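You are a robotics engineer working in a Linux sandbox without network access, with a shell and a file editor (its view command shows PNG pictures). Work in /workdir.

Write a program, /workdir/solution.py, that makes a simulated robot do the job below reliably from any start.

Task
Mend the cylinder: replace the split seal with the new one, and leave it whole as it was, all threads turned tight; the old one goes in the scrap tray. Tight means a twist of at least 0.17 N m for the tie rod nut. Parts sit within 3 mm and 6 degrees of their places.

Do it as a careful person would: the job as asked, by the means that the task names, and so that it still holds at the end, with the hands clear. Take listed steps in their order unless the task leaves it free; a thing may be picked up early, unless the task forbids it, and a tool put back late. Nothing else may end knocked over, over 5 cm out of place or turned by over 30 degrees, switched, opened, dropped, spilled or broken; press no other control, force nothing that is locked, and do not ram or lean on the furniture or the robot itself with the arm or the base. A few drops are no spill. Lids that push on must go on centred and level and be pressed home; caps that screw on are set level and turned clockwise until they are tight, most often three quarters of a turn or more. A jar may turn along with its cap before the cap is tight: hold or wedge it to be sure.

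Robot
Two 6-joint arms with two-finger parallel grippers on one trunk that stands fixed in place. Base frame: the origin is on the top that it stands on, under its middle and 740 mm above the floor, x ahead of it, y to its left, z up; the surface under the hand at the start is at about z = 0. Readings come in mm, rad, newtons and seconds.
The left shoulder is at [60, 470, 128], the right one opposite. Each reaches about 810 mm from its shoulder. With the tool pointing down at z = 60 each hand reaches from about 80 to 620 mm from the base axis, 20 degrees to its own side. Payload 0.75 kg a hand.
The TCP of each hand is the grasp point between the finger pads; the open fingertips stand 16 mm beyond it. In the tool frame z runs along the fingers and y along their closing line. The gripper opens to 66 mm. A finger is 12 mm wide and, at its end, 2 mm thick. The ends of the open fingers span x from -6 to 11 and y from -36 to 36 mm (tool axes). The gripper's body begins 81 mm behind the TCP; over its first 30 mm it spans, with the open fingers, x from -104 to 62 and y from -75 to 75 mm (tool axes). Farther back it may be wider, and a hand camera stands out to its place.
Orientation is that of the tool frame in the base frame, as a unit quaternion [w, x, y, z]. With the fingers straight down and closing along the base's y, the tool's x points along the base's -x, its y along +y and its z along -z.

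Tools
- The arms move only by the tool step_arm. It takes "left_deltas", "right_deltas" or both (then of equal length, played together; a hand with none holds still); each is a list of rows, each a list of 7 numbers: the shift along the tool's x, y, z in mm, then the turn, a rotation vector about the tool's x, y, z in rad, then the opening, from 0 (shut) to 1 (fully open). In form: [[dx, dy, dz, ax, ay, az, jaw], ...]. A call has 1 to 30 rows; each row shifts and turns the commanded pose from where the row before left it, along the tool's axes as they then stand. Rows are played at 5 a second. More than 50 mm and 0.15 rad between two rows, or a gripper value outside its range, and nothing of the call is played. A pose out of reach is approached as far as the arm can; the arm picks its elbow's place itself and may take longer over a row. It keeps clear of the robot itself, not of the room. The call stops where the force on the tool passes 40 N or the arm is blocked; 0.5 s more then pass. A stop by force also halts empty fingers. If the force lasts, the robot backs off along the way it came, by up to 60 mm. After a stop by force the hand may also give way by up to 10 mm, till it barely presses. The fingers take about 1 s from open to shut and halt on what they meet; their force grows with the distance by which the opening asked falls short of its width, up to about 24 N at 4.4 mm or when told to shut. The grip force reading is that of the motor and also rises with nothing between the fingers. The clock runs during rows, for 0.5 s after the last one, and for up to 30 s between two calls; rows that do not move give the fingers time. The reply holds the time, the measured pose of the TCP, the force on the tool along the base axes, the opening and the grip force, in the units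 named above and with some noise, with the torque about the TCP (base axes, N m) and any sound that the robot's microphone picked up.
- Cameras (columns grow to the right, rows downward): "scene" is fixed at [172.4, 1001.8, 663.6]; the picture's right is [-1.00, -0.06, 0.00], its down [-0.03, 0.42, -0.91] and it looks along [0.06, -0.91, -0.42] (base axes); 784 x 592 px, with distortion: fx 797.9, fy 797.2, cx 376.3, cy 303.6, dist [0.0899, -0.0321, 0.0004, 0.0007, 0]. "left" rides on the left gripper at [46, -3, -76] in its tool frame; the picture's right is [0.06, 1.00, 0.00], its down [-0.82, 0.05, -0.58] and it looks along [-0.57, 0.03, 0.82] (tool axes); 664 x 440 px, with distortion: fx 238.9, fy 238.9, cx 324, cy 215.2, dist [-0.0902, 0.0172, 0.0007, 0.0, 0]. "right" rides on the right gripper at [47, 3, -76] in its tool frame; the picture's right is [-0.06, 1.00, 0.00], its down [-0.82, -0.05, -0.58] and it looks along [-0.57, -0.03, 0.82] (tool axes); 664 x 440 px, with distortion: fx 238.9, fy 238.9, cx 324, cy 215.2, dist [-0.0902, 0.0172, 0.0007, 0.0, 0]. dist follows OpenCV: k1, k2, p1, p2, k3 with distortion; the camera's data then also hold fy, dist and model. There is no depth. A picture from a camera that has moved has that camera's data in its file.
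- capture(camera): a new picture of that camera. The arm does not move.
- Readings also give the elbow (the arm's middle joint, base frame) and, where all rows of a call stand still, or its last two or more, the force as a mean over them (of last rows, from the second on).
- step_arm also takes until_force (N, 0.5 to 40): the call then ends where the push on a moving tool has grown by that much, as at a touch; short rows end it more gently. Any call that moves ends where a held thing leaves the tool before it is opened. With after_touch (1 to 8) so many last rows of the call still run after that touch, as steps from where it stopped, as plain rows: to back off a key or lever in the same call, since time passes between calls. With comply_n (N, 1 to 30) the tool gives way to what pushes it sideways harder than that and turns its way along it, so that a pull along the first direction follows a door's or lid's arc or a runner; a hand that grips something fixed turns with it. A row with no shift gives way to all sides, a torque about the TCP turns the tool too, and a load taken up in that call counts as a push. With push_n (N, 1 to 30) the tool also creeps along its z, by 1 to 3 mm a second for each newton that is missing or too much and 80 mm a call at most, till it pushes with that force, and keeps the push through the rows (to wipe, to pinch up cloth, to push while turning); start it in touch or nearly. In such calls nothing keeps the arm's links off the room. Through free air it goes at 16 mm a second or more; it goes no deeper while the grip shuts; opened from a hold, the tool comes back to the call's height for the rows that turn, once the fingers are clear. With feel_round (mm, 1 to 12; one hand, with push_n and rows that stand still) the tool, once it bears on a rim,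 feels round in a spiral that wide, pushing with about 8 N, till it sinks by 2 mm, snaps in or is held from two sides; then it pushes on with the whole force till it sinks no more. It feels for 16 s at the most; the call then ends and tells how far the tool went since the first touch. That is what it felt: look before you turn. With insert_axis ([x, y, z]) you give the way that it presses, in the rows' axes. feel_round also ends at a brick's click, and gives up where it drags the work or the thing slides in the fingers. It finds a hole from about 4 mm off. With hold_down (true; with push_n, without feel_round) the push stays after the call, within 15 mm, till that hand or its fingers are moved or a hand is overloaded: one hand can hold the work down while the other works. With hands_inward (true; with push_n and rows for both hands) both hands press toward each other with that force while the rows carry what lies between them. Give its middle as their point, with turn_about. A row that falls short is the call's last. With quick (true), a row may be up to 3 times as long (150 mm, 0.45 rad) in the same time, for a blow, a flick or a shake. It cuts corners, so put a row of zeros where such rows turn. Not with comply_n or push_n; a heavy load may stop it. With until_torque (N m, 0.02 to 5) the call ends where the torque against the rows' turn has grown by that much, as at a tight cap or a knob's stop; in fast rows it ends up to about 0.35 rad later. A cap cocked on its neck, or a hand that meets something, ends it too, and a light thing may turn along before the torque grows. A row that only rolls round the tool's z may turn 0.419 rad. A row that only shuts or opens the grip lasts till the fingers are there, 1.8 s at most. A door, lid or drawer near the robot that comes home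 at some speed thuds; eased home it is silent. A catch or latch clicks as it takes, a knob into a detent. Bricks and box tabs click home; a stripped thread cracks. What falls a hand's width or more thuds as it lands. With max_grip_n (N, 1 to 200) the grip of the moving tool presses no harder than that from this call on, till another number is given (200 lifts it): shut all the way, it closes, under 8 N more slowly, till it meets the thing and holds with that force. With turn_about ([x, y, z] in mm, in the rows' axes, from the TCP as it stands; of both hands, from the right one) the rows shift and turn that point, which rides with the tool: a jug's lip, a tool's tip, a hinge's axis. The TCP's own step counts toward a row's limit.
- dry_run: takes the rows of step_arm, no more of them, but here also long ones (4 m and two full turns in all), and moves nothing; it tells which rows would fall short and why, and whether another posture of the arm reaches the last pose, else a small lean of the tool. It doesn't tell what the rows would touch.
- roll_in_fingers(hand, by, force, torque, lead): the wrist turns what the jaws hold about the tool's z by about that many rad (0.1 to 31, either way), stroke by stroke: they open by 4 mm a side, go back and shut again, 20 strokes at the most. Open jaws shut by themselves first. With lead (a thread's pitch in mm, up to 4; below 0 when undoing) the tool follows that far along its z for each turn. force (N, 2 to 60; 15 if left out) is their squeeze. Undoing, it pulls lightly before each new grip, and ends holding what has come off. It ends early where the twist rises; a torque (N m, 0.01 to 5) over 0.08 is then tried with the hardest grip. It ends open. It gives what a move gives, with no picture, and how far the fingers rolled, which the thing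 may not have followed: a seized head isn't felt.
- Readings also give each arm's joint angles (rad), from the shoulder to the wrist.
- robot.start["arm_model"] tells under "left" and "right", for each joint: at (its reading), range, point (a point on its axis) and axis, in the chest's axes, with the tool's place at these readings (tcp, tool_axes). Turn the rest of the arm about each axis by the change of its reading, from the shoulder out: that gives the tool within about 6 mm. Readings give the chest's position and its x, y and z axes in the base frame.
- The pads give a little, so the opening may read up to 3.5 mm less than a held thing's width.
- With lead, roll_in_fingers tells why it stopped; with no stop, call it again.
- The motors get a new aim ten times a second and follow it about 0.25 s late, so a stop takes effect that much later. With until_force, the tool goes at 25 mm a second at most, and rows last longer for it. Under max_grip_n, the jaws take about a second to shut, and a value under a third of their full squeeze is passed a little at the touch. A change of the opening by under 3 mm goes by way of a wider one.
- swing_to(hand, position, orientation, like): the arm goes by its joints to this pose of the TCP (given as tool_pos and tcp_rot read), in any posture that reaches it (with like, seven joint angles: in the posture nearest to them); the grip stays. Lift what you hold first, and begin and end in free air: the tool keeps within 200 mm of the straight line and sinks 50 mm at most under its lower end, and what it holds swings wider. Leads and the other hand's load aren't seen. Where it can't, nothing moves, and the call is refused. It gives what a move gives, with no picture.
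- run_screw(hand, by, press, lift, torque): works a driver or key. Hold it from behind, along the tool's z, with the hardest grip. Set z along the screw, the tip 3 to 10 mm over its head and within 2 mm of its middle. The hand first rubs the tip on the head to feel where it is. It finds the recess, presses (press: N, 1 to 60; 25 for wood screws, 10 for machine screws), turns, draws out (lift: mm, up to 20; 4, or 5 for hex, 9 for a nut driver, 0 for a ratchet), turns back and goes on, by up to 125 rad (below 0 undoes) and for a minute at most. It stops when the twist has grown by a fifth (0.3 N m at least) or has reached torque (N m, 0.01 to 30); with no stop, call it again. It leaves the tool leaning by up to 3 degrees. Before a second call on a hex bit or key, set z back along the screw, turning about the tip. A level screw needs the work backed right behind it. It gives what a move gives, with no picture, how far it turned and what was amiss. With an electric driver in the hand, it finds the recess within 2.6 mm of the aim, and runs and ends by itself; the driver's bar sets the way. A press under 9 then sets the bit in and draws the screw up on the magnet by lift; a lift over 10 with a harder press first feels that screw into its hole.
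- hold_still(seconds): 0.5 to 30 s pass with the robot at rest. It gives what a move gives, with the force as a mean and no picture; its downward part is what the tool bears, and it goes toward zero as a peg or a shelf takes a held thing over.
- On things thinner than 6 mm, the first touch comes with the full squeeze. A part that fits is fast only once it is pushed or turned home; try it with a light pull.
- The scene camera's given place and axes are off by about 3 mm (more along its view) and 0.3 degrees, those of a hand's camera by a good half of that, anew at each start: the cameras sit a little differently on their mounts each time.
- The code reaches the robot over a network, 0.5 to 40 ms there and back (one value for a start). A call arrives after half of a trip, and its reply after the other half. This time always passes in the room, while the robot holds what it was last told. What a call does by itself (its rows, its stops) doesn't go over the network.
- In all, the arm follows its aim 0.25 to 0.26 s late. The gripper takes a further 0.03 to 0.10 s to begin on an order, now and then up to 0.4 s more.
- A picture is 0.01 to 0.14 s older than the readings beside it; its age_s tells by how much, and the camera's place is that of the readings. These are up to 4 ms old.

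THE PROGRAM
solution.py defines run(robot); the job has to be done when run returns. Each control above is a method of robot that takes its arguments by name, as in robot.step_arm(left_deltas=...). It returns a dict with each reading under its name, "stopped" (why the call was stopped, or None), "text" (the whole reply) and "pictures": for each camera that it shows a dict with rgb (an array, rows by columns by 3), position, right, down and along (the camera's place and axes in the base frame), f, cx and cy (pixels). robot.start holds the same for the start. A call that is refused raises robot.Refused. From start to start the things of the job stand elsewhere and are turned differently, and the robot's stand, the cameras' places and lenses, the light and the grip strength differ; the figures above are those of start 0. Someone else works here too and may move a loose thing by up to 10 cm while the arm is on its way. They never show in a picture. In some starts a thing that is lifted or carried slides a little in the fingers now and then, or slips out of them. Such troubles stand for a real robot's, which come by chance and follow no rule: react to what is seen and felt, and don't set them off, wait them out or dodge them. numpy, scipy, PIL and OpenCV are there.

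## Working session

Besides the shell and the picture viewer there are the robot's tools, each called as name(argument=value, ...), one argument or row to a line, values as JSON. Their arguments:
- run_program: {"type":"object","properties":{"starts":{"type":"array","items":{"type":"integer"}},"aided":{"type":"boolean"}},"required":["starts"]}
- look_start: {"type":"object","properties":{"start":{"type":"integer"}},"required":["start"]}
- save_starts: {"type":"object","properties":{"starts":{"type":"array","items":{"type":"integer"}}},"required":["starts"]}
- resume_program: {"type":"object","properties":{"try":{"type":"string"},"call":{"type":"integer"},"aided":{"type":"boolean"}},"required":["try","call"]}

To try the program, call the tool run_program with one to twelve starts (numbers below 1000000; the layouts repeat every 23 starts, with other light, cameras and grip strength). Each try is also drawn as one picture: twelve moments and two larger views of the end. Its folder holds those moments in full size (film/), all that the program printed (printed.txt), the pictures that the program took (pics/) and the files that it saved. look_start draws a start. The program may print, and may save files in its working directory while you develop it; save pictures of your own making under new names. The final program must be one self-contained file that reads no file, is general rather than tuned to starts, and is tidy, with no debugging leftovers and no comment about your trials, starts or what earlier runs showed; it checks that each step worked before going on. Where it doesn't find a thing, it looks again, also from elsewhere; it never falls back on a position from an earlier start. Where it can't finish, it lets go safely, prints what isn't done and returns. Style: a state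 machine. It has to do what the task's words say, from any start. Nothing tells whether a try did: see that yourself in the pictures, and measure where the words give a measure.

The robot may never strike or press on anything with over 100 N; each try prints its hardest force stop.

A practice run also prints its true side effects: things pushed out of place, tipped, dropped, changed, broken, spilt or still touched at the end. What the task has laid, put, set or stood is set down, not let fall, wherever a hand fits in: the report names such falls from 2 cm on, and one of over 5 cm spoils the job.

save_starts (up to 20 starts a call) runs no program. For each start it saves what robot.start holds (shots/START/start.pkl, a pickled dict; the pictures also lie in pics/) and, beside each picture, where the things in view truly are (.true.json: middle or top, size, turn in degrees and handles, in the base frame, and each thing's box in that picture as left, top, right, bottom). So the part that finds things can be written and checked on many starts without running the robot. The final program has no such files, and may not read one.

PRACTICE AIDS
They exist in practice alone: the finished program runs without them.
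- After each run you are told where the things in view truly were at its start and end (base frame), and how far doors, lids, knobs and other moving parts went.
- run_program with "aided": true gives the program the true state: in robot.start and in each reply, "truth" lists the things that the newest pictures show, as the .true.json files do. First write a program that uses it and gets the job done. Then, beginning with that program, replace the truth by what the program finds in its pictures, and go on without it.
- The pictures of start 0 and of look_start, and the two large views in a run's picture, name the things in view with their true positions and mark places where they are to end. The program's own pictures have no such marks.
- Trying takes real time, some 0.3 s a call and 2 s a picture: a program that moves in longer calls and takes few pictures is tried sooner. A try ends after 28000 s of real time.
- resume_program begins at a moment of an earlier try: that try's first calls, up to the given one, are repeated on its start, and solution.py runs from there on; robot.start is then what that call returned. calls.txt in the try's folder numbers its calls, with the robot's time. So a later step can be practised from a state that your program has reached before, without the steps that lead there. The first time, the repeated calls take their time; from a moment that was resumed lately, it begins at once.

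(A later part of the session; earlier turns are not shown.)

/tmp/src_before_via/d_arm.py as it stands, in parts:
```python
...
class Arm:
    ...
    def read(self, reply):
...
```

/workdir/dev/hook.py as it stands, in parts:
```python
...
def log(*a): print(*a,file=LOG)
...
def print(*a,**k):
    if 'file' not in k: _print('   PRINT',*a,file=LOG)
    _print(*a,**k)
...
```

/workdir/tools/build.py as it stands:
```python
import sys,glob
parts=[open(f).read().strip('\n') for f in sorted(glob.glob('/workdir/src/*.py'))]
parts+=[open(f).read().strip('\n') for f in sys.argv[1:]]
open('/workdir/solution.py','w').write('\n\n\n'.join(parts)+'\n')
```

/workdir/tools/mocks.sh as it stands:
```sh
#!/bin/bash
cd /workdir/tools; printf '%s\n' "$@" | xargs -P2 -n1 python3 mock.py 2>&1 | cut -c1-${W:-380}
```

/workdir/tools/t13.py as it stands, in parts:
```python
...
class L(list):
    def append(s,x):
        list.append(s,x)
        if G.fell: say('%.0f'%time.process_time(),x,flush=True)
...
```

```bash
cd /workdir && ps aux | grep mock | head; pkill -f mock.py; (tools/mocks.sh 0 24 25 26 27 28 29 30 31 32 33 34 > /tmp/mocks1.txt 2>&1 &) ; sleep 5; cat src/b_vision.py
```

```text
agent     7420  0.0  0.0   4320  2596 ?        S    03:26   0:00 grep mock
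# --------------------------------------------------------------------------------------
# Pictures, and solids whose outlines are fitted to them
# --------------------------------------------------------------------------------------

DARK, BLUE, YELLOW, ANY = range(4)      # how a solid differs from what lies beyond its edge


class View:
    """A picture with its lens, the camera's reported pose and its colour gradients."""

    def __init__(self, picture):
        self.rgb = np.asarray(picture["rgb"])
        self.height, self.width = self.rgb.shape[:2]
        self.focal = np.array([picture["f"], picture.get("fy", picture["f"])], float)
        self.centre = np.array([picture["cx"], picture["cy"]], float)
        self.dist = np.asarray(picture.get("dist", np.zeros(5)), float)
        axes = np.column_stack([picture["right"], picture["down"], picture["along"]])
        self.reported = pose(picture["position"], nearest_rotation(axes))
        self.camera = self.reported
        self.hidden = np.zeros((self.height, self.width), np.uint8)
        smooth = cv2.GaussianBlur(self.rgb.astype(np.float32), (0, 0), 0.7)
        red, green, blue = cv2.split(smooth)
        self.grey = (red + green + blue) / 3
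        level = cv2.GaussianBlur(self.grey, (0, 0), 4) + 25
        layers = cv2.merge([self.grey, blue - red, green - (red + blue) / 2])
        self.slopes = [cv2.Sobel(layers, cv2.CV_32F, *d, scale=1 / 8) / level[..., None]
                       for d in ((1, 0), (0, 1))]

    def pixels(self, points):
        """Pixels of points given in the camera's frame."""
        flat = points[..., :2] / np.maximum(points[..., 2:], 1e-3)
        x, y = flat[..., 0], flat[..., 1]
        k1, k2, p1, p2, k3 = self.dist
        rr = np.minimum(x * x + y * y, 9)
        radial = 1 + rr * (k1 + rr * (k2 + rr * k3))
        bent = np.stack([x * radial + 2 * p1 * x * y + p2 * (rr + 2 * x * x),
                         y * radial + p1 * (rr + 2 * y * y) + 2 * p2 * x * y], -1)
        return bent * self.focal + self.centre

    def project(self, points):
        return self.pixels(apply(inv(self.camera), points))

    def rays(self, pixels):
        matrix = np.array([[self.focal[0], 0, self.centre[0]], [0, self.focal[1], self.centre[1]], [0, 0, 1]])
        flat = cv2.undistortPointsIter(np.asarray(pixels, float).reshape(-1, 1, 2), matrix, self.dist,
                                       None, None, (cv2.TERM_CRITERIA_COUNT, 20, 0)).reshape(-1, 2)
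        return unit(np.c_[flat, np.ones(len(flat))]) @ self.camera[:3, :3].T

    def on_level(self, pixels, z):
        """Where the rays through these pixels meet the level plane at height z."""
        rays, eye = self.rays(pixels), self.camera[:3, 3]
        return eye + rays * ((z - eye[2]) / np.minimum(rays[:, 2], -1e-3))[:, None]

    def shows(self, pixels, border=3):
        u, v = np.round(pixels).astype(int).T
        inside = (u >= border) & (v >= border) & (u < self.width - border) & (v < self.height - border)
        return inside & (self.hidden[v.clip(0, self.height - 1), u.clip(0, self.width - 1)] == 0)

    def edge_strength(self, pixels, normals, kinds):
        """How well the picture at pixels[i, j] shows an edge of kinds[i] that faces along normals[i]."""
        grid = np.ascontiguousarray(pixels, np.float32)
        du, dv = (cv2.remap(s, grid, None, cv2.INTER_LINEAR) for s in self.slopes)
        across = du * normals[:, 0, None, None] + dv * normals[:, 1, None, None]
        along = dv * normals[:, 0, None, None] - du * normals[:, 1, None, None]
        kinds = kinds[:, None]

        def by_kind(slope):
            return np.select([kinds == DARK, kinds == BLUE, kinds == YELLOW],
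                             [slope[..., 0], -slope[..., 1], slope[..., 1]], np.linalg.norm(slope, axis=-1))
        return np.maximum(by_kind(across) - 0.7 * abs(by_kind(along)), 0)


def edge_points(points, tangents, outward, kind):
    """Rows of: point, tangent, a direction that leads off the solid, kind."""
    points = np.asarray(points, float).reshape(-1, 3)
    rows = np.empty((len(points), 10))
    rows[:, :3], rows[:, 3:6], rows[:, 6:9], rows[:, 9] = points, tangents, outward, kind
    return rows


def line_points(a, b, spacing, outward, kind):
    a, b = np.asarray(a, float), np.asarray(b, float)
    count = max(1, int(np.linalg.norm(b - a) / spacing))
    return edge_points(a + np.outer((np.arange(count) + 0.5) / count, b - a), unit(b - a), outward, kind)


def slab(eye, ways, normal, offset, enter, leave):
    """Narrows the stretches (enter, leave) of the rays eye + t ways to the side normal . x <= offset."""
    rate = ways @ normal
    t = (offset - eye @ normal) / np.where(abs(rate) < 1e-9, 1e-9, rate)
    return np.where(rate < 0, np.maximum(enter, t), enter), np.where(rate >= 0, np.minimum(leave, t), leave)


class Round:
    """An upright cylinder, perhaps bored. edges: t(op rim), b(ottom rim), s(ides), c(reases), h(ole)."""

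    def __init__(self, radius, low, high, kind=ANY, edges="tbs", at=(0, 0), bore=0):
        self.radius, self.low, self.high, self.kind, self.edges = radius, low, high, kind, edges
        self.at, self.bore = np.array([*at, 0.0]), bore

    def outline(self, eye, spacing):
        eye = eye - self.at
        rows = [np.empty((0, 10))]
        count = int(np.clip(2 * np.pi * self.radius / spacing, 12, 90))
        angles = np.arange(count) * 2 * np.pi / count
        radial = np.c_[np.cos(angles), np.sin(angles), np.zeros(count)]
        around = np.cross(Z, radial)
        facing = radial @ eye > self.radius
        for letter, z, up in (("t", self.high, 1), ("b", self.low, -1)):
            if letter in self.edges:
                cap_seen = up * (eye[2] - z) > 0
                ring = edge_points(radial * self.radius + z * Z, around, radial + up * Z, self.kind)
                rows.append(ring[facing != cap_seen])
                if "c" in self.edges and cap_seen:
                    ring[:, 9] = ANY
                    rows.append(ring[facing])
        if "h" in self.edges and eye[2] > self.high:
            rows.append(edge_points(radial * self.bore + self.high * Z, around, -radial, ANY))
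        reach = np.hypot(*eye[:2])
        if "s" in self.edges and reach > self.radius:
            for sign in (-1, 1):
                side = rot(Z * sign * np.arccos(self.radius / reach)) @ np.array([*eye[:2] / reach, 0])
                foot = side * self.radius
                rows.append(line_points(foot + self.low * Z, foot + self.high * Z, spacing, side, self.kind))
        rows = np.vstack(rows)
        rows[:, :3] += self.at
        return rows

    def crossing(self, eye, ways):
        eye = eye - self.at
        a, b = np.maximum((ways[:, :2] ** 2).sum(1), 1e-12), ways[:, :2] @ eye[:2]

        def within(radius):
            root = np.sqrt(np.maximum(b * b - a * (eye[:2] @ eye[:2] - radius ** 2), 0))
            return (-b - root) / a, (-b + root) / a
        enter, leave = within(self.radius)
        enter, leave = slab(eye, ways, Z, self.high, enter, leave)
        enter, leave = slab(eye, ways, -Z, -self.low, enter, leave)
        if self.bore:
            first, last = within(self.bore)
            enter = np.where((first <= enter) & (enter < last), last, enter)
        return enter, leave


class Prism:
    """An upright prism over a convex polygon (anticlockwise). edges as for Round."""

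    def __init__(self, corners, low, high, kind=ANY, edges="tbs"):
        self.corners = np.c_[np.asarray(corners, float), np.zeros(len(corners))]
        self.low, self.high, self.kind, self.edges = low, high, kind, edges
        self.normals = unit(np.cross(np.roll(self.corners, -1, 0) - self.corners, Z))

    def outline(self, eye, spacing):
        rows = [np.empty((0, 10))]
        facing = ((eye - self.corners) * self.normals).sum(1) > 0
        for i, (a, b) in enumerate(zip(self.corners, np.roll(self.corners, -1, 0))):
            for letter, z, up in (("t", self.high, 1), ("b", self.low, -1)):
                cap_seen = up * (eye[2] - z) > 0
                crease = facing[i] and cap_seen
                if letter in self.edges and (facing[i] != cap_seen or crease and "c" in self.edges):
                    rows.append(line_points(a + z * Z, b + z * Z, spacing, self.normals[i] + up * Z,
                                            ANY if crease else self.kind))
            if "s" in self.edges and facing[i] != facing[i - 1]:
                rows.append(line_points(a + self.low * Z, a + self.high * Z, spacing,
                                        self.normals[i] + self.normals[i - 1], self.kind))
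        return np.vstack(rows)

    def crossing(self, eye, ways):
        span = slab(eye, ways, Z, self.high, np.full(len(ways), -1e9), np.full(len(ways), 1e9))
        span = slab(eye, ways, -Z, -self.low, *span)
        for corner, normal in zip(self.corners, self.normals):
            span = slab(eye, ways, normal, corner @ normal, *span)
        return span


class Placed:
    """A solid that stands at a pose within a larger body."""

    def __init__(self, solid, T):
        self.solid, self.T, self.back = solid, T, inv(T)

    def outline(self, eye, spacing):
        rows, R = self.solid.outline(apply(self.back, eye), spacing), self.T[:3, :3]
        return np.c_[apply(self.T, rows[:, :3]), rows[:, 3:6] @ R.T, rows[:, 6:9] @ R.T, rows[:, 9]]

    def crossing(self, eye, ways):
        return self.solid.crossing(apply(self.back, eye), ways @ self.T[:3, :3])


class Silhouette:
    """Solids of one colour, of which only the common outline shows."""

    def __init__(self, solids):
        self.solids = solids

    def outline(self, eye, spacing):
        rows = np.vstack([solid.outline(eye, spacing) for solid in self.solids])
        beyond = eye + 2 * (rows[:, :3] + 0.3 * rows[:, 6:9] - eye)
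        return rows[~covered(eye, beyond, [(self.solids, np.eye(4))])]

    def crossing(self, eye, ways):
        return self.solids[0].crossing(eye, ways)


def placed(solids, T):
    return [Placed(solid, T) for solid in solids]


def covered(eye, points, bodies):
    """Which points lie behind one of the bodies, each a pair of solids and pose."""
    hidden = np.zeros(len(points), bool)
    lengths = np.linalg.norm(points - eye, axis=1)
    for solids, T in bodies:
        local_eye, ways = apply(inv(T), eye), unit(points - eye) @ T[:3, :3]
        for solid in solids:
            enter, leave = solid.crossing(local_eye, ways)
            hidden |= np.minimum(leave, lengths) - np.maximum(enter, 0) > 0.6
    return hidden


def visible_edges(view, solids, T, others):
    """The edge points of a body that the view shows, as rows in the frame of its pose T."""
    eye = view.camera[:3, 3]
    local_eye = apply(inv(T), eye)
    spacing = np.linalg.norm(local_eye) * 3.0 / view.focal[0]
    rows = np.vstack([solid.outline(local_eye, spacing) for solid in solids])
    points = apply(T, rows[:, :3])
    in_camera = apply(inv(view.camera), points)
    keep = (in_camera[:, 2] > 15) & view.shows(view.pixels(in_camera))
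    rows, points = rows[keep], points[keep]
    return rows[~covered(eye, points, [(solids, T), *others])]


def edge_pixels(view, rows, T):
    """Pixels of edge points, and the edges' outward normals in the picture."""
    to_camera = inv(view.camera) @ T
    here, ahead, outside = (view.pixels(apply(to_camera, rows[:, :3] + offset))
                            for offset in (0, 0.2 * rows[:, 3:6], 0.2 * rows[:, 6:9]))
    normals = unit(ahead - here)[:, ::-1] * [1, -1]
    return here, normals * np.where(((outside - here) * normals).sum(1) < 0, -1, 1)[:, None]


def saturate(strength):
    return strength / (strength + 0.05)


def best_shift(view, rows, T, reach):
    """The shift in the picture that lays the edges best on the picture's, and its score."""
    rows = rows[::max(1, len(rows) // 250)]
    here, normals = edge_pixels(view, rows, T)
    steps = np.arange(-reach, reach + 0.1, 1.5)
    shifts = np.stack(np.meshgrid(steps, steps), -1).reshape(-1, 2)
    scores = saturate(view.edge_strength(here[:, None] + shifts, normals, rows[:, 9])).mean(0)
    scores *= 1 - 0.15 * (shifts ** 2).sum(1) / reach ** 2
    return shifts[scores.argmax()], scores.max()


def match_edges(view, rows, T, reach):
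    """For each edge point: its pixel, its normal, the distance to the picture's edge and a weight."""
    here, normals = edge_pixels(view, rows, T)
    offsets = np.arange(-reach - 0.5, reach + 0.6, 0.5)
    line = here[:, None] + normals[:, None] * offsets[:, None]
    sideways = normals[:, None, ::-1] * [1, -1]
    profile = sum(view.edge_strength(line + k * sideways, normals, rows[:, 9]) for k in (-1, 0, 1)) / 3
    middle = profile[:, 1:-1]
    peaks = (middle >= profile[:, :-2]) & (middle > profile[:, 2:])
    merit = peaks * np.sqrt(middle) * np.exp(-0.8 * (offsets[1:-1] / reach) ** 2)
    index, best = np.arange(len(rows)), merit.argmax(1) + 1
    before, peak, after = (profile[index, best + k] for k in (-1, 0, 1))
    distance = offsets[best] + 0.25 * ((before - after) / np.minimum(before - 2 * peak + after, -1e-9)).clip(-1, 1)
    return here, normals, distance, (merit.max(1) > 0) * saturate(peak) ** 2


def pixel_jacobian(view, rows, T, here):
    """How the points' pixels move with a nudge of T."""
    to_camera = inv(view.camera)
    sizes = np.array([0.1] * 3 + [0.001] * 3)
    return np.stack([(view.pixels(apply(to_camera @ nudged(T, step), rows[:, :3])) - here) / size
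                     for step, size in zip(np.diag(sizes), sizes)], -1)


class Fit:
    """The pose of a body as its outline in one or more views tells it.

    guess and spread (three lengths and three angles, or their covariance) say what is known before;
    the search reaches as many pixels from the guess. support is the share of the outline that the pictures confirm."""

    def __init__(self, views, solids, guess, spread, others=(), search=0, start=None):
        self.views, self.solids, self.others = views, solids, others
        spread = np.asarray(spread, float)
        self.guess, self.prior = guess, np.linalg.inv(spread if spread.ndim == 2 else np.diag(spread ** 2))
        self.pose = guess if start is None else start
        self.support, self.count, self.information = 0.0, 0, self.prior
        if search:
            self.shift(search)
        for reach in (5, 4, 3, 2, 2):
            self.refine(reach)

    def advance(self, J, residuals, weights):
        information = (J.T * weights) @ J + self.prior
        pull = J.T @ (weights * residuals) + self.prior @ difference(self.guess, self.pose)
        return np.linalg.solve(information, pull), information

    def shift(self, reach):
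        view = self.views[-1]
        rows = visible_edges(view, self.solids, self.pose, self.others)
        if len(rows) >= 8:
            shift, _ = best_shift(view, rows, self.pose, reach)
            J = pixel_jacobian(view, rows, self.pose, edge_pixels(view, rows, self.pose)[0]).reshape(-1, 6)
            step, _ = self.advance(J, np.tile(shift, len(rows)), np.full(len(J), 4 / len(rows)))
            self.pose = nudged(self.pose, step)

    def refine(self, reach):
        parts = []
        for view in self.views:
            rows = visible_edges(view, self.solids, self.pose, self.others)
            if len(rows):
                here, normals, distance, weight = match_edges(view, rows, self.pose, reach)
                J = (pixel_jacobian(view, rows, self.pose, here) * normals[..., None]).sum(1)
                parts.append(np.c_[J, distance, weight])
        if not parts:
            self.support, self.count = 0.0, 0
            return
        parts = np.vstack(parts)
        J, distance, weight = parts[:, :6], parts[:, 6], parts[:, 7]
        step = np.zeros(6)
        for scale in np.linspace(0.5, 0.25, 5) * reach:
            trust = weight / (1 + ((distance - J @ step) / scale) ** 2) ** 1.5
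            step, self.information = self.advance(J, distance, trust)
        self.pose = nudged(self.pose, step)
        self.count = len(parts)
        self.support = float(np.mean((abs(distance - J @ step) < 1.0) & (weight > 0.06)))

    @property
    def doubt(self):
        return np.sqrt(np.diag(np.linalg.inv(self.information)))
```

```bash
cd /workdir && cat src/a_geometry.py src/c_models.py src/f_search.py
```

```text
"""Mends a tie rod cylinder: takes it apart, scraps the split seal, fits the new one and tightens the nuts."""

from dataclasses import dataclass
from enum import Enum, auto

import cv2
import numpy as np

# --------------------------------------------------------------------------------------
# Rigid motions: 4 x 4 matrices, millimetres and radians
# --------------------------------------------------------------------------------------

X, Y, Z = np.eye(3)


def rot(vector):
    return cv2.Rodrigues(np.asarray(vector, float))[0]


def rot_log(R):
    axis = np.array([R[2, 1] - R[1, 2], R[0, 2] - R[2, 0], R[1, 0] - R[0, 1]]) / 2
    sine, cosine = np.linalg.norm(axis), (np.trace(R) - 1) / 2
    if cosine < -0.99:
        return cv2.Rodrigues(np.ascontiguousarray(R))[0].ravel()
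    return axis * (np.arctan2(sine, cosine) / sine if sine > 1e-12 else 1.0)


def pose(position=(0, 0, 0), R=None):
    T = np.eye(4)
    T[:3, 3] = position
    if R is not None:
        T[:3, :3] = R
    return T


def inv(T):
    return pose(-T[:3, :3].T @ T[:3, 3], T[:3, :3].T)


def apply(T, points):
    return np.asarray(points, float) @ T[:3, :3].T + T[:3, 3]


def nudged(T, step):
    """T shifted by step[:3] and turned about its own origin by step[3:], in the parent's axes."""
    return pose(T[:3, 3] + step[:3], rot(step[3:]) @ T[:3, :3])


def difference(goal, T):
    """The step for which nudged(T, step) is goal."""
    return np.r_[goal[:3, 3] - T[:3, 3], rot_log(goal[:3, :3] @ T[:3, :3].T)]


def nearest_rotation(M):
    U, _, V = np.linalg.svd(M)
    return U @ np.diag([1, 1, np.linalg.det(U @ V)]) @ V


def unit(v):
    return v / np.maximum(np.linalg.norm(v, axis=-1, keepdims=True), 1e-12)


def raised(T, height):
    return pose(Z * height) @ T


def yaw_of(T):
    """How far T is turned about the vertical, judged by its y axis."""
    return float(np.arctan2(-T[0, 1], T[1, 1]))


def lean_of(T):
    return float(np.arccos(np.clip(T[2, 2], -1, 1)))


def upright(T, z=0.0):
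    return pose([*T[:2, 3], z], rot(Z * yaw_of(T)))


def apart(A, B):
    """The level distance between two poses."""
    return float(np.linalg.norm(A[:2, 3] - B[:2, 3]))


def wrapped(angle):
    return (angle + np.pi) % (2 * np.pi) - np.pi
# --------------------------------------------------------------------------------------
# The shapes of the fingers and of the parts
# --------------------------------------------------------------------------------------

# One finger in the tool's frame, y counted outward from the opening: ridge, tip and back edge.
RIDGE, TIP_OUTER, TIP_NEAR, TIP_FAR, BACK = np.array(
    [[18.8, 22.5, -35], [8.4, 1.25, 15.9], [8.1, 0.1, 15.9], [-1.35, -0.05, 15.4], [-22.85, 5.8, -45]])


class Fingers:
    """Both fingers at a given opening, as a solid that Fit can use."""

    def __init__(self, opening):
        self.sides = [(np.array([1, sign, 1]), sign * opening / 2 * Y) for sign in (-1, 1)]

    def outline(self, eye, spacing):
        lines = ((RIDGE, TIP_OUTER, X + Y + Z), (TIP_NEAR, TIP_FAR, Z - Y), (TIP_FAR, BACK, -X - Y))
        return np.vstack([line_points(a * flip + offset, b * flip + offset, spacing, out * flip, DARK)[1:-1]
                          for flip, offset in self.sides for a, b, out in lines])

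    def crossing(self, eye, ways):
        return np.zeros(len(ways)), np.zeros(len(ways))

    def hide(self, view, tool):
        """Marks the part of the view that the fingers cover."""
        shoulder = 0.75 * RIDGE + 0.25 * TIP_OUTER
        corners = np.array([shoulder + 90 * Y, shoulder, TIP_OUTER, TIP_NEAR, TIP_FAR, BACK,
                            BACK + [-7, 2, -20], BACK + [-7, 130, -20]])
        border = np.linspace(corners, np.roll(corners, -1, 0), 8, endpoint=False, axis=1).reshape(-1, 3)
        view.hidden[:] = 0
        for flip, offset in self.sides:
            polygon = view.project(apply(tool, border * flip + offset))
            cv2.fillPoly(view.hidden, [np.round(polygon).astype(np.int32)], 1)
        view.hidden = cv2.dilate(view.hidden, np.ones((5, 5), np.uint8))


def box(half_x, half_y, chamfer=0.0, at=(0, 0)):
    """Corners of a rectangle, anticlockwise, perhaps with its corners cut off."""
    a, b, c = half_x, half_y, chamfer
    half = [(a, c - b), (a, b - c), (a - c, b), (c - a, b)] if chamfer else [(a, -b), (a, b)]
    return np.array(half + [(-x, -y) for x, y in half]) + at


TIE_RODS = np.array([(28, 28), (-28, 28), (-28, -28), (28, -28)], float)

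# The fixed base, in its own frame: z = 0 is the bench, the axis of the cylinder is x = y = 0.
BASE = ([Prism(box(59.5, 79.4), 0, 10.2, BLUE), Prism(box(38.2, 38.2, 5.4), 10, 34, ANY, "tsc")]
        + [Round(5, 10, 12.5, YELLOW, at=(48 * i, 68 * j)) for i in (-1, 1) for j in (-1, 1)]
        + [Prism(box(24.1, 7.7, at=(0, 45.7 * j)), 10, 27.5, DARK) for j in (-1, 1)]
        + [Round(3.75, 34, 141.5, ANY, "s", at=corner) for corner in TIE_RODS])

# The loose parts, each with z = 0 at its foot.
ROD_SEAT = 22.0
ROD = [Round(24.35, 12, 28, ANY, "s"), Round(10.5, 28, 43, ANY, ""), Round(8, 43, 136.8, ANY, "st"),
       Round(4.7, 136.8, 151, ANY, "s")]
NEW_SEAL, OLD_SEAL = ([Round(24.05, 0.5, 12.6, kind, bore=13), Round(22.8, 12.6, 14, kind, "th", bore=13)]
                      for kind in (BLUE, YELLOW))
BARREL = [Round(28.2, 0, 79.3, ANY, "tbsch", bore=24.9)]
HEAD = ([Prism(box(38, 38, 5), 4.6, 22.5, ANY, "tbsc"), Round(14.55, 22.5, 39.5, YELLOW, "tbsh", bore=9.2)]
        + [Round(4.8, 22, 22.5, ANY, "h", at=corner, bore=4.75) for corner in TIE_RODS])
NUT = [Silhouette([Round(11.05, 4.4, 21.8, DARK), Round(7.75, 0.2, 4.4, DARK, "bs")])]
NUT_FACE = [Round(10.25, 22, 22.05, ANY, "b"), Round(5.5, 22, 22.05, DARK, "tb"), Round(4.15, 22, 22.05, DARK, "tb")]
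# --------------------------------------------------------------------------------------
# Searching a picture for a thing by its colours
# --------------------------------------------------------------------------------------


def ramp(values, none, full):
    return ((values - none) / (full - none)).clip(0, 1).astype(np.float32)


def colour_layers(view):
    """How much each pixel looks like each material, judged against the colour of the bench."""
    red, green, blue = cv2.split(np.log(cv2.GaussianBlur(view.rgb.astype(np.float32), (0, 0), 1) + 8))
    tones = cv2.merge([red - green, blue - green, (red + green + blue) / 3])
    pixels = np.mgrid[4:view.width:8, 4:view.height:8].reshape(2, -1).T
    ground = view.on_level(pixels, 0)
    samples = tones[pixels[:, 1], pixels[:, 0]]
    near = view.shows(pixels) & (abs(ground[:, :2] - [250, 0]) < [300, 550]).all(1)
    greenish = (abs(samples[:, :2] - [-0.12, -0.05]) < [0.2, 0.22]).all(1) & (samples[:, 2] > 3.7)
    if (near & greenish).sum() > 30:
        samples = samples[near & greenish]
    bench = np.array([np.percentile(samples[:, 0], 30), *np.median(samples[:, 1:], axis=0)])
    for _ in range(4):
        misses = np.linalg.norm(samples[:, :2] - bench[:2], axis=1)
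        bench = np.median(samples[misses <= max(0.05, misses.min())], axis=0)
    redder, bluer, lighter = cv2.split(tones - bench.astype(np.float32))
    slope = np.sqrt(view.slopes[0] ** 2 + view.slopes[1] ** 2).max(2)
    return {"bench": ramp(np.hypot(redder, 0.6 * bluer), 0.085, 0.045) * ramp(lighter, -1.2, -0.9),
            "blue": ramp(bluer - redder, 0.2, 0.4), "bright blue": ramp(bluer - redder, 0.6, 1.0),
            "warm": ramp(redder - bluer, 0.45, 0.8), "orange": ramp(redder, 0.3, 0.5) * ramp(bluer, -0.1, -0.3),
            "dark": ramp(lighter, -0.5, -1.0) * ramp(abs(redder - bluer), 0.6, 0.4), "edge": saturate(slope)}


def ring(inner, outer):
    return lambda x, y: (inner <= np.hypot(x, y)) & (np.hypot(x, y) <= outer)


def frame(half_x, half_y, inner, outer):
    """The band that lies from inner to outer beyond a rectangle."""
    def inside(x, y):
        beyond = np.maximum(abs(x) - half_x, abs(y) - half_y)
        return (inner <= beyond) & (beyond <= outer)
    return inside


class Pattern:
    """Patches of colour that give a thing away. Each is a weight, a layer, a height and a level shape.

    They lie within radius of its middle and are tried every step millimetres, at each of the turns;
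    a score under least means that it is not there."""

    def __init__(self, radius, step, turns, least, *patches):
        self.radius, self.step, self.turns, self.least, self.patches = radius, step, turns, least, patches

    def candidates(self, view, around, reach, count=3):
        """The likeliest places on the bench within reach of a point, best first: (score, pose)."""
        layers, step = colour_layers(view), self.step
        offsets = np.arange(-reach - self.radius, reach + self.radius + step, step)
        grid = np.stack(np.meshgrid(around[0] + offsets, around[1] + offsets, indexing="ij"), -1)
        x, y = np.mgrid[-self.radius:self.radius + 0.1:step, -self.radius:self.radius + 0.1:step]
        maps = [self.level_map(view, layers[layer], grid, height) for _, layer, height, _ in self.patches]
        scores = np.zeros((len(self.turns), *grid.shape[:2]), np.float32)
        for score, turn in zip(scores, self.turns):
            for (weight, _, _, shape), (values, seen) in zip(self.patches, maps):
                kernel = np.float32(shape(x * np.cos(turn) + y * np.sin(turn), y * np.cos(turn) - x * np.sin(turn)))
                total, share = (cv2.filter2D(m, -1, kernel / kernel.sum()) for m in (values, seen))
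                score += weight * total / np.maximum(share, 0.7 if weight > 0 else 0.05)
        best, found = scores.max(0), []
        best[np.linalg.norm(grid - around[:2], axis=2) > reach] = -1
        for _ in range(count):
            i, j = np.unravel_index(best.argmax(), best.shape)
            found.append((float(best[i, j]), pose([*grid[i, j], 0], rot(Z * self.turns[scores[:, i, j].argmax()]))))
            best[np.linalg.norm(grid - grid[i, j], axis=2) < 0.6 * self.radius] = -1
        return found

    @staticmethod
    def level_map(view, layer, grid, height):
        points = apply(inv(view.camera), np.dstack([grid, np.full(grid.shape[:2], height)]))
        pixels = view.pixels(points)
        seen = np.float32(view.shows(pixels.reshape(-1, 2)).reshape(grid.shape[:2]) & (points[..., 2] > 20))
        return cv2.remap(layer, np.float32(pixels), None, cv2.INTER_LINEAR) * seen, seen


CYLINDER_LOOKS = Pattern(96, 4, np.radians(np.arange(-90, 90, 7.5)), 0.45,
                         (0.7, "blue", 10, frame(60, 80, -18, -2)), (-0.7, "blue", 5, frame(60, 80, 7, 16)),
                         (-0.3, "bright blue", 10, frame(60, 80, -18, -2)), (0.25, "warm", 143, ring(0, 13)),
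                         (0.3, "dark", 145, lambda x, y: np.hypot(abs(x) - 28, abs(y) - 28) < 9))
TRAY_LOOKS = Pattern(92, 4, np.radians(np.arange(-90, 90, 5)), 0.55,
                     (1, "orange", 16, frame(65, 55, -25, 0)), (-1, "orange", 16, frame(65, 55, 2, 12)))
NEW_SEAL_LOOKS, OLD_SEAL_LOOKS = (Pattern(40, 2.5, [0], 0.5, (1, layer, 10, ring(14, 23)), (-1, layer, 7, ring(33, 40)))
                                  for layer in ("bright blue", "warm"))
NUT_LOOKS = Pattern(30, 2, [0], 0.5, (1, "dark", 11, ring(0, 11)), (-1, "dark", 11, ring(23, 30)))
HEAD_LOOKS = Pattern(60, 2, np.radians(np.arange(-45, 45, 7.5)), 0.6,
                     (0.6, "warm", 37, ring(6, 14)), (-0.6, "warm", 37, ring(27, 33)),
                     (0.8, "edge", 22.5, frame(38, 38, -1.2, 1.2)), (-0.3, "bench", 22.5, frame(38, 38, -12, -2)))
BARREL_LOOKS = Pattern(39, 1.5, [0], 0.12, (1.5, "edge", 79.3, ring(24, 29)), (-1, "edge", 79.3, ring(17, 21)),
                       (-1, "edge", 79.3, ring(33, 38)))
```

```bash
cd /workdir && python3 - <<'EOF'
import re,glob
for f in sorted(glob.glob('runs/023_start*/log.txt')):
    L=open(f).read().split('\n'); out=[]; cur=None; free=[]
    for l in L:
        if l.startswith('=='):
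            if cur: out.append(cur)
            cur=[] if 'TIGHTEN' in l else None
        m=re.match(r'  roll \d+ (\S+) (\S+) M (\S+) w (\S+) g (\S+)',l)
        if m and cur is not None: cur.append(float(m[3]))
        if m and m[1]=='5.70' and float(m[2])>5.6: free.append(float(m[3])); g=m[5]
    print(f[5:17],'free %.3f'%(sum(free)/max(1,len(free))),g)
    for c in out: print('    ',' '.join('%.0f'%(100*x) for x in c))
EOF
ls runs/023_start4 | grep -v "pkl"; cat /tmp/mocks1.txt
```

```text
023_start10/ free 0.028 32.8
     14 8 22 44
     4 3 4 6 11 11 12 17 15 18 23 24 24 28
     0 12 8 20 27 25 34 40
     4 8 6 11 13 12 18 21 25 31 33
023_start11/ free 0.027 29.1
     0 21 43
     5 10 7 10 19 20 18 19 24 28
     12 15 24 27 36
     4 8 10 8 15 24 11 5 24 28 28 42
023_start29/ free 0.024 33.0
     24 36
     2 13 17 27 29 33
     38 32
     7 18 33 37
023_start4/l free 0.054 32.9
     31 30
     7 -1 8 7 2 9 11 16 14 20 22 23 24 25
     11 9 21 10 -2 20 24 32 39
     3 2 8 16 17 25 22 21 11 4 23 32
023_start46/ free 0.036 28.5
     10 21 33 34
     10 16 12 16 15 13 18 21 24 24
     7 6 9 -2 7 8 20 21 23 31 28 31
     6 6 6 6 4 4 13 19 19 20 30 28 32
023_start48/ free 0.018 32.7
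     11 14 32 40
     10 10 15 23 25 30 42
     16 8 14 28 34
     17 15 11 19 26 33 43
023_start49/ free 0.033 30.8
     3 8 15 28 36
     4 7 5 7 8 9 8 9 6 12 14 13 19 21 17 27 22 22
     4 4 10 14 16 20 29 33
     5 5 7 6 5 12 19 20 21 12 10 27 31 35
023_start51/ free 0.000 30.8
023_start54/ free 0.025 29.1
     2 7 18 35 34
     18 6 10 26 30 37
     25 30 24 20 40
     12 21 26 18 14 4 12 24 38
023_start55/ free 0.029 24.2
     22 28 24 28 48
     5 9 12 19 17 19 19 25 32
     5 8 11 16 27 27 28 22 24
     9 12 16 15 6 -4 15 26 26 26 27 19 8 3 17
023_start6/l free 0.033 32.6
     26 4 16 26 41
     0 4 5 7 5 5 6 10 10 9 15 18 14 17 27 23 28 28
     8 8 17 16 9 12 24 33 35
     3 2 1 4 2 7 12 2 12 22 27 32 38
023_start7/l free 0.048 32.5
     39 25
     8 11 4 7 7 10 15 17 20 21 21 24 27
     7 8 21 22 35 25 26 16 9 24
     11 15 18 10 4 17 22 36 49
calls.txt
film
film.png
log.txt
pics
printed.txt
replies.txt
solution.py
```

```bash
sleep 560; cat /tmp/mocks1.txt; ps aux | grep mock.py | head -4
```

```text
agent     7427  0.0  0.0   3528  2384 ?        S    03:26   0:00 xargs -P2 -n1 python3 mock.py
agent     7494  0.0  0.0   4148  2516 ?        R    03:36   0:00 grep mock.py
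```

```bash
sleep 60; cat /tmp/mocks1.txt; cd /workdir; python3 tools/build.py dev/hook.py; python3 -c "import ast;ast.parse(open('/workdir/solution.py').read())"
```

```text
OK  24/None cyl [ 247. -104.] tray [ 247. -396.] seal [ 135. -218.] steps 74 link 55  elbow 0.99 cpu 110
    GRIP split seal r [241. -99.] h-45 t1.0; SCRAP split seal r [ 248. -398.] h120 t0.6; FETCH new seal r [ 139. -224.] h120 t1.0; FIT new seal r [217. -74.] h-45 t1.0
OK  0/None cyl [243.   0.] tray [ 263. -176.] seal [121. -71.] steps 74 link 80  elbow 0.63 cpu 115
    GRIP split seal r [248.  -5.] h135 t1.0; SCRAP split seal r [ 263. -178.] h105 t0.6; FETCH new seal r [117. -77.] h60 t1.0; FIT new seal r [272. -30.] h135 t1.0
OK  25/None cyl [ 235. -100.] tray [ 199. -348.] seal [175.   9.] steps 74 link 50  elbow 0.95 cpu 104
    GRIP split seal r [230. -95.] h-45 t1.0; SCRAP split seal r [ 200. -350.] h120 t0.6; FETCH new seal l [171.  16.] h-60 t1.0; FIT new seal l [205. -70.] h-45 t1.0
OK  26/None cyl [242.  -2.] tray [ 246. -294.] seal [ 75. -83.] steps 74 link 96  elbow 0.71 cpu 106
    GRIP split seal r [247.  -7.] h135 t1.0; SCRAP split seal r [ 244. -292.] h-45 t0.6; FETCH new seal r [ 80. -89.] h135 t1.0; FIT new seal r [272. -32.] h135 t1.0
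OK  27/None cyl [237.   3.] tray [ 173. -185.] seal [ 305. -156.] steps 74 link 86  elbow 0.69 cpu 109
    GRIP split seal r [243.  -2.] h135 t1.0; SCRAP split seal r [ 176. -185.] h165 t0.6; FETCH new seal r [ 309. -162.] h120 t1.0; FIT new seal r [267. -27.] h135 t1.0
OK  28/None cyl [ 249. -101.] tray [ 237. -349.] seal [363. -79.] steps 78 link 55  elbow 0.90 cpu 118
    GRIP split seal r [244. -95.] h-45 t1.0; SCRAP split seal r [ 238. -351.] h120 t0.6; FETCH new seal r [363. -76.] h90 t0.0; PARK new seal r [123.  56.] h26 t0.0; FETCH new seal l [127.  57.] h-165 t1.0; FIT new seal l [219. -71.] h-45 t1.0
OK  30/None cyl [ 244. -106.] tray [ 204. -318.] seal [135. -46.] steps 74 link 70  elbow 0.99 cpu 100
    GRIP split seal r [ 239. -101.] h-45 t1.0; SCRAP split seal r [ 205. -319.] h135 t0.6; FETCH new seal r [132. -52.] h60 t1.0; FIT new seal r [214. -76.] h-45 t1.0
OK  29/None cyl [ 238. -102.] tray [ 206. -294.] seal [  69. -136.] steps 78 link 66  elbow 0.95 cpu 115
    GRIP split seal r [232. -97.] h-45 t1.0; SCRAP split seal r [ 204. -293.] h-45 t0.6; FETCH new seal r [  71. -138.] h-45 t0.0; PARK new seal r [123.  56.] h26 t0.0; FETCH new seal l [127.  57.] h-165 t1.0; FIT new seal l [208. -72.] h-45 t1.0
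OK  31/None cyl [ 246. -102.] tray [ 250. -394.] seal [ 106. -108.] steps 74 link 60  elbow 1.01 cpu 84
    GRIP split seal r [241. -97.] h-45 t1.0; SCRAP split seal r [ 249. -392.] h-60 t0.6; FETCH new seal r [ 107. -115.] h105 t1.0; FIT new seal r [216. -72.] h-45 t1.0
OK  32/None cyl [ 248. -101.] tray [ 248. -393.] seal [  64. -149.] steps 74 link 54  elbow 1.00 cpu 86
    GRIP split seal r [243. -96.] h-45 t1.0; SCRAP split seal r [ 249. -395.] h105 t0.6; FETCH new seal r [  68. -143.] h-120 t1.0; FIT new seal r [218. -71.] h-45 t1.0
OK  34/None cyl [253.   2.] tray [ 297. -146.] seal [118. -53.] steps 74 link 95  elbow 0.71 cpu 85
    GRIP split seal r [258.  -3.] h135 t1.0; SCRAP split seal r [ 294. -146.] h0 t0.6; FETCH new seal r [120. -61.] h105 t1.0; FIT new seal r [283. -28.] h135 t1.0
OK  33/None cyl [247.  -2.] tray [ 247. -294.] seal [ 134. -131.] steps 78 link 74  elbow 0.67 cpu 97
    GRIP split seal r [252.  -7.] h135 t1.0; SCRAP split seal r [ 245. -292.] h-45 t0.6; FETCH new seal r [ 132. -129.] h135 t0.0; PARK new seal r [  78. -138.] h30 t0.0; FETCH new seal r [  82. -142.] h165 t1.0; FIT new seal r [277. -32.] h135 t1.0
```

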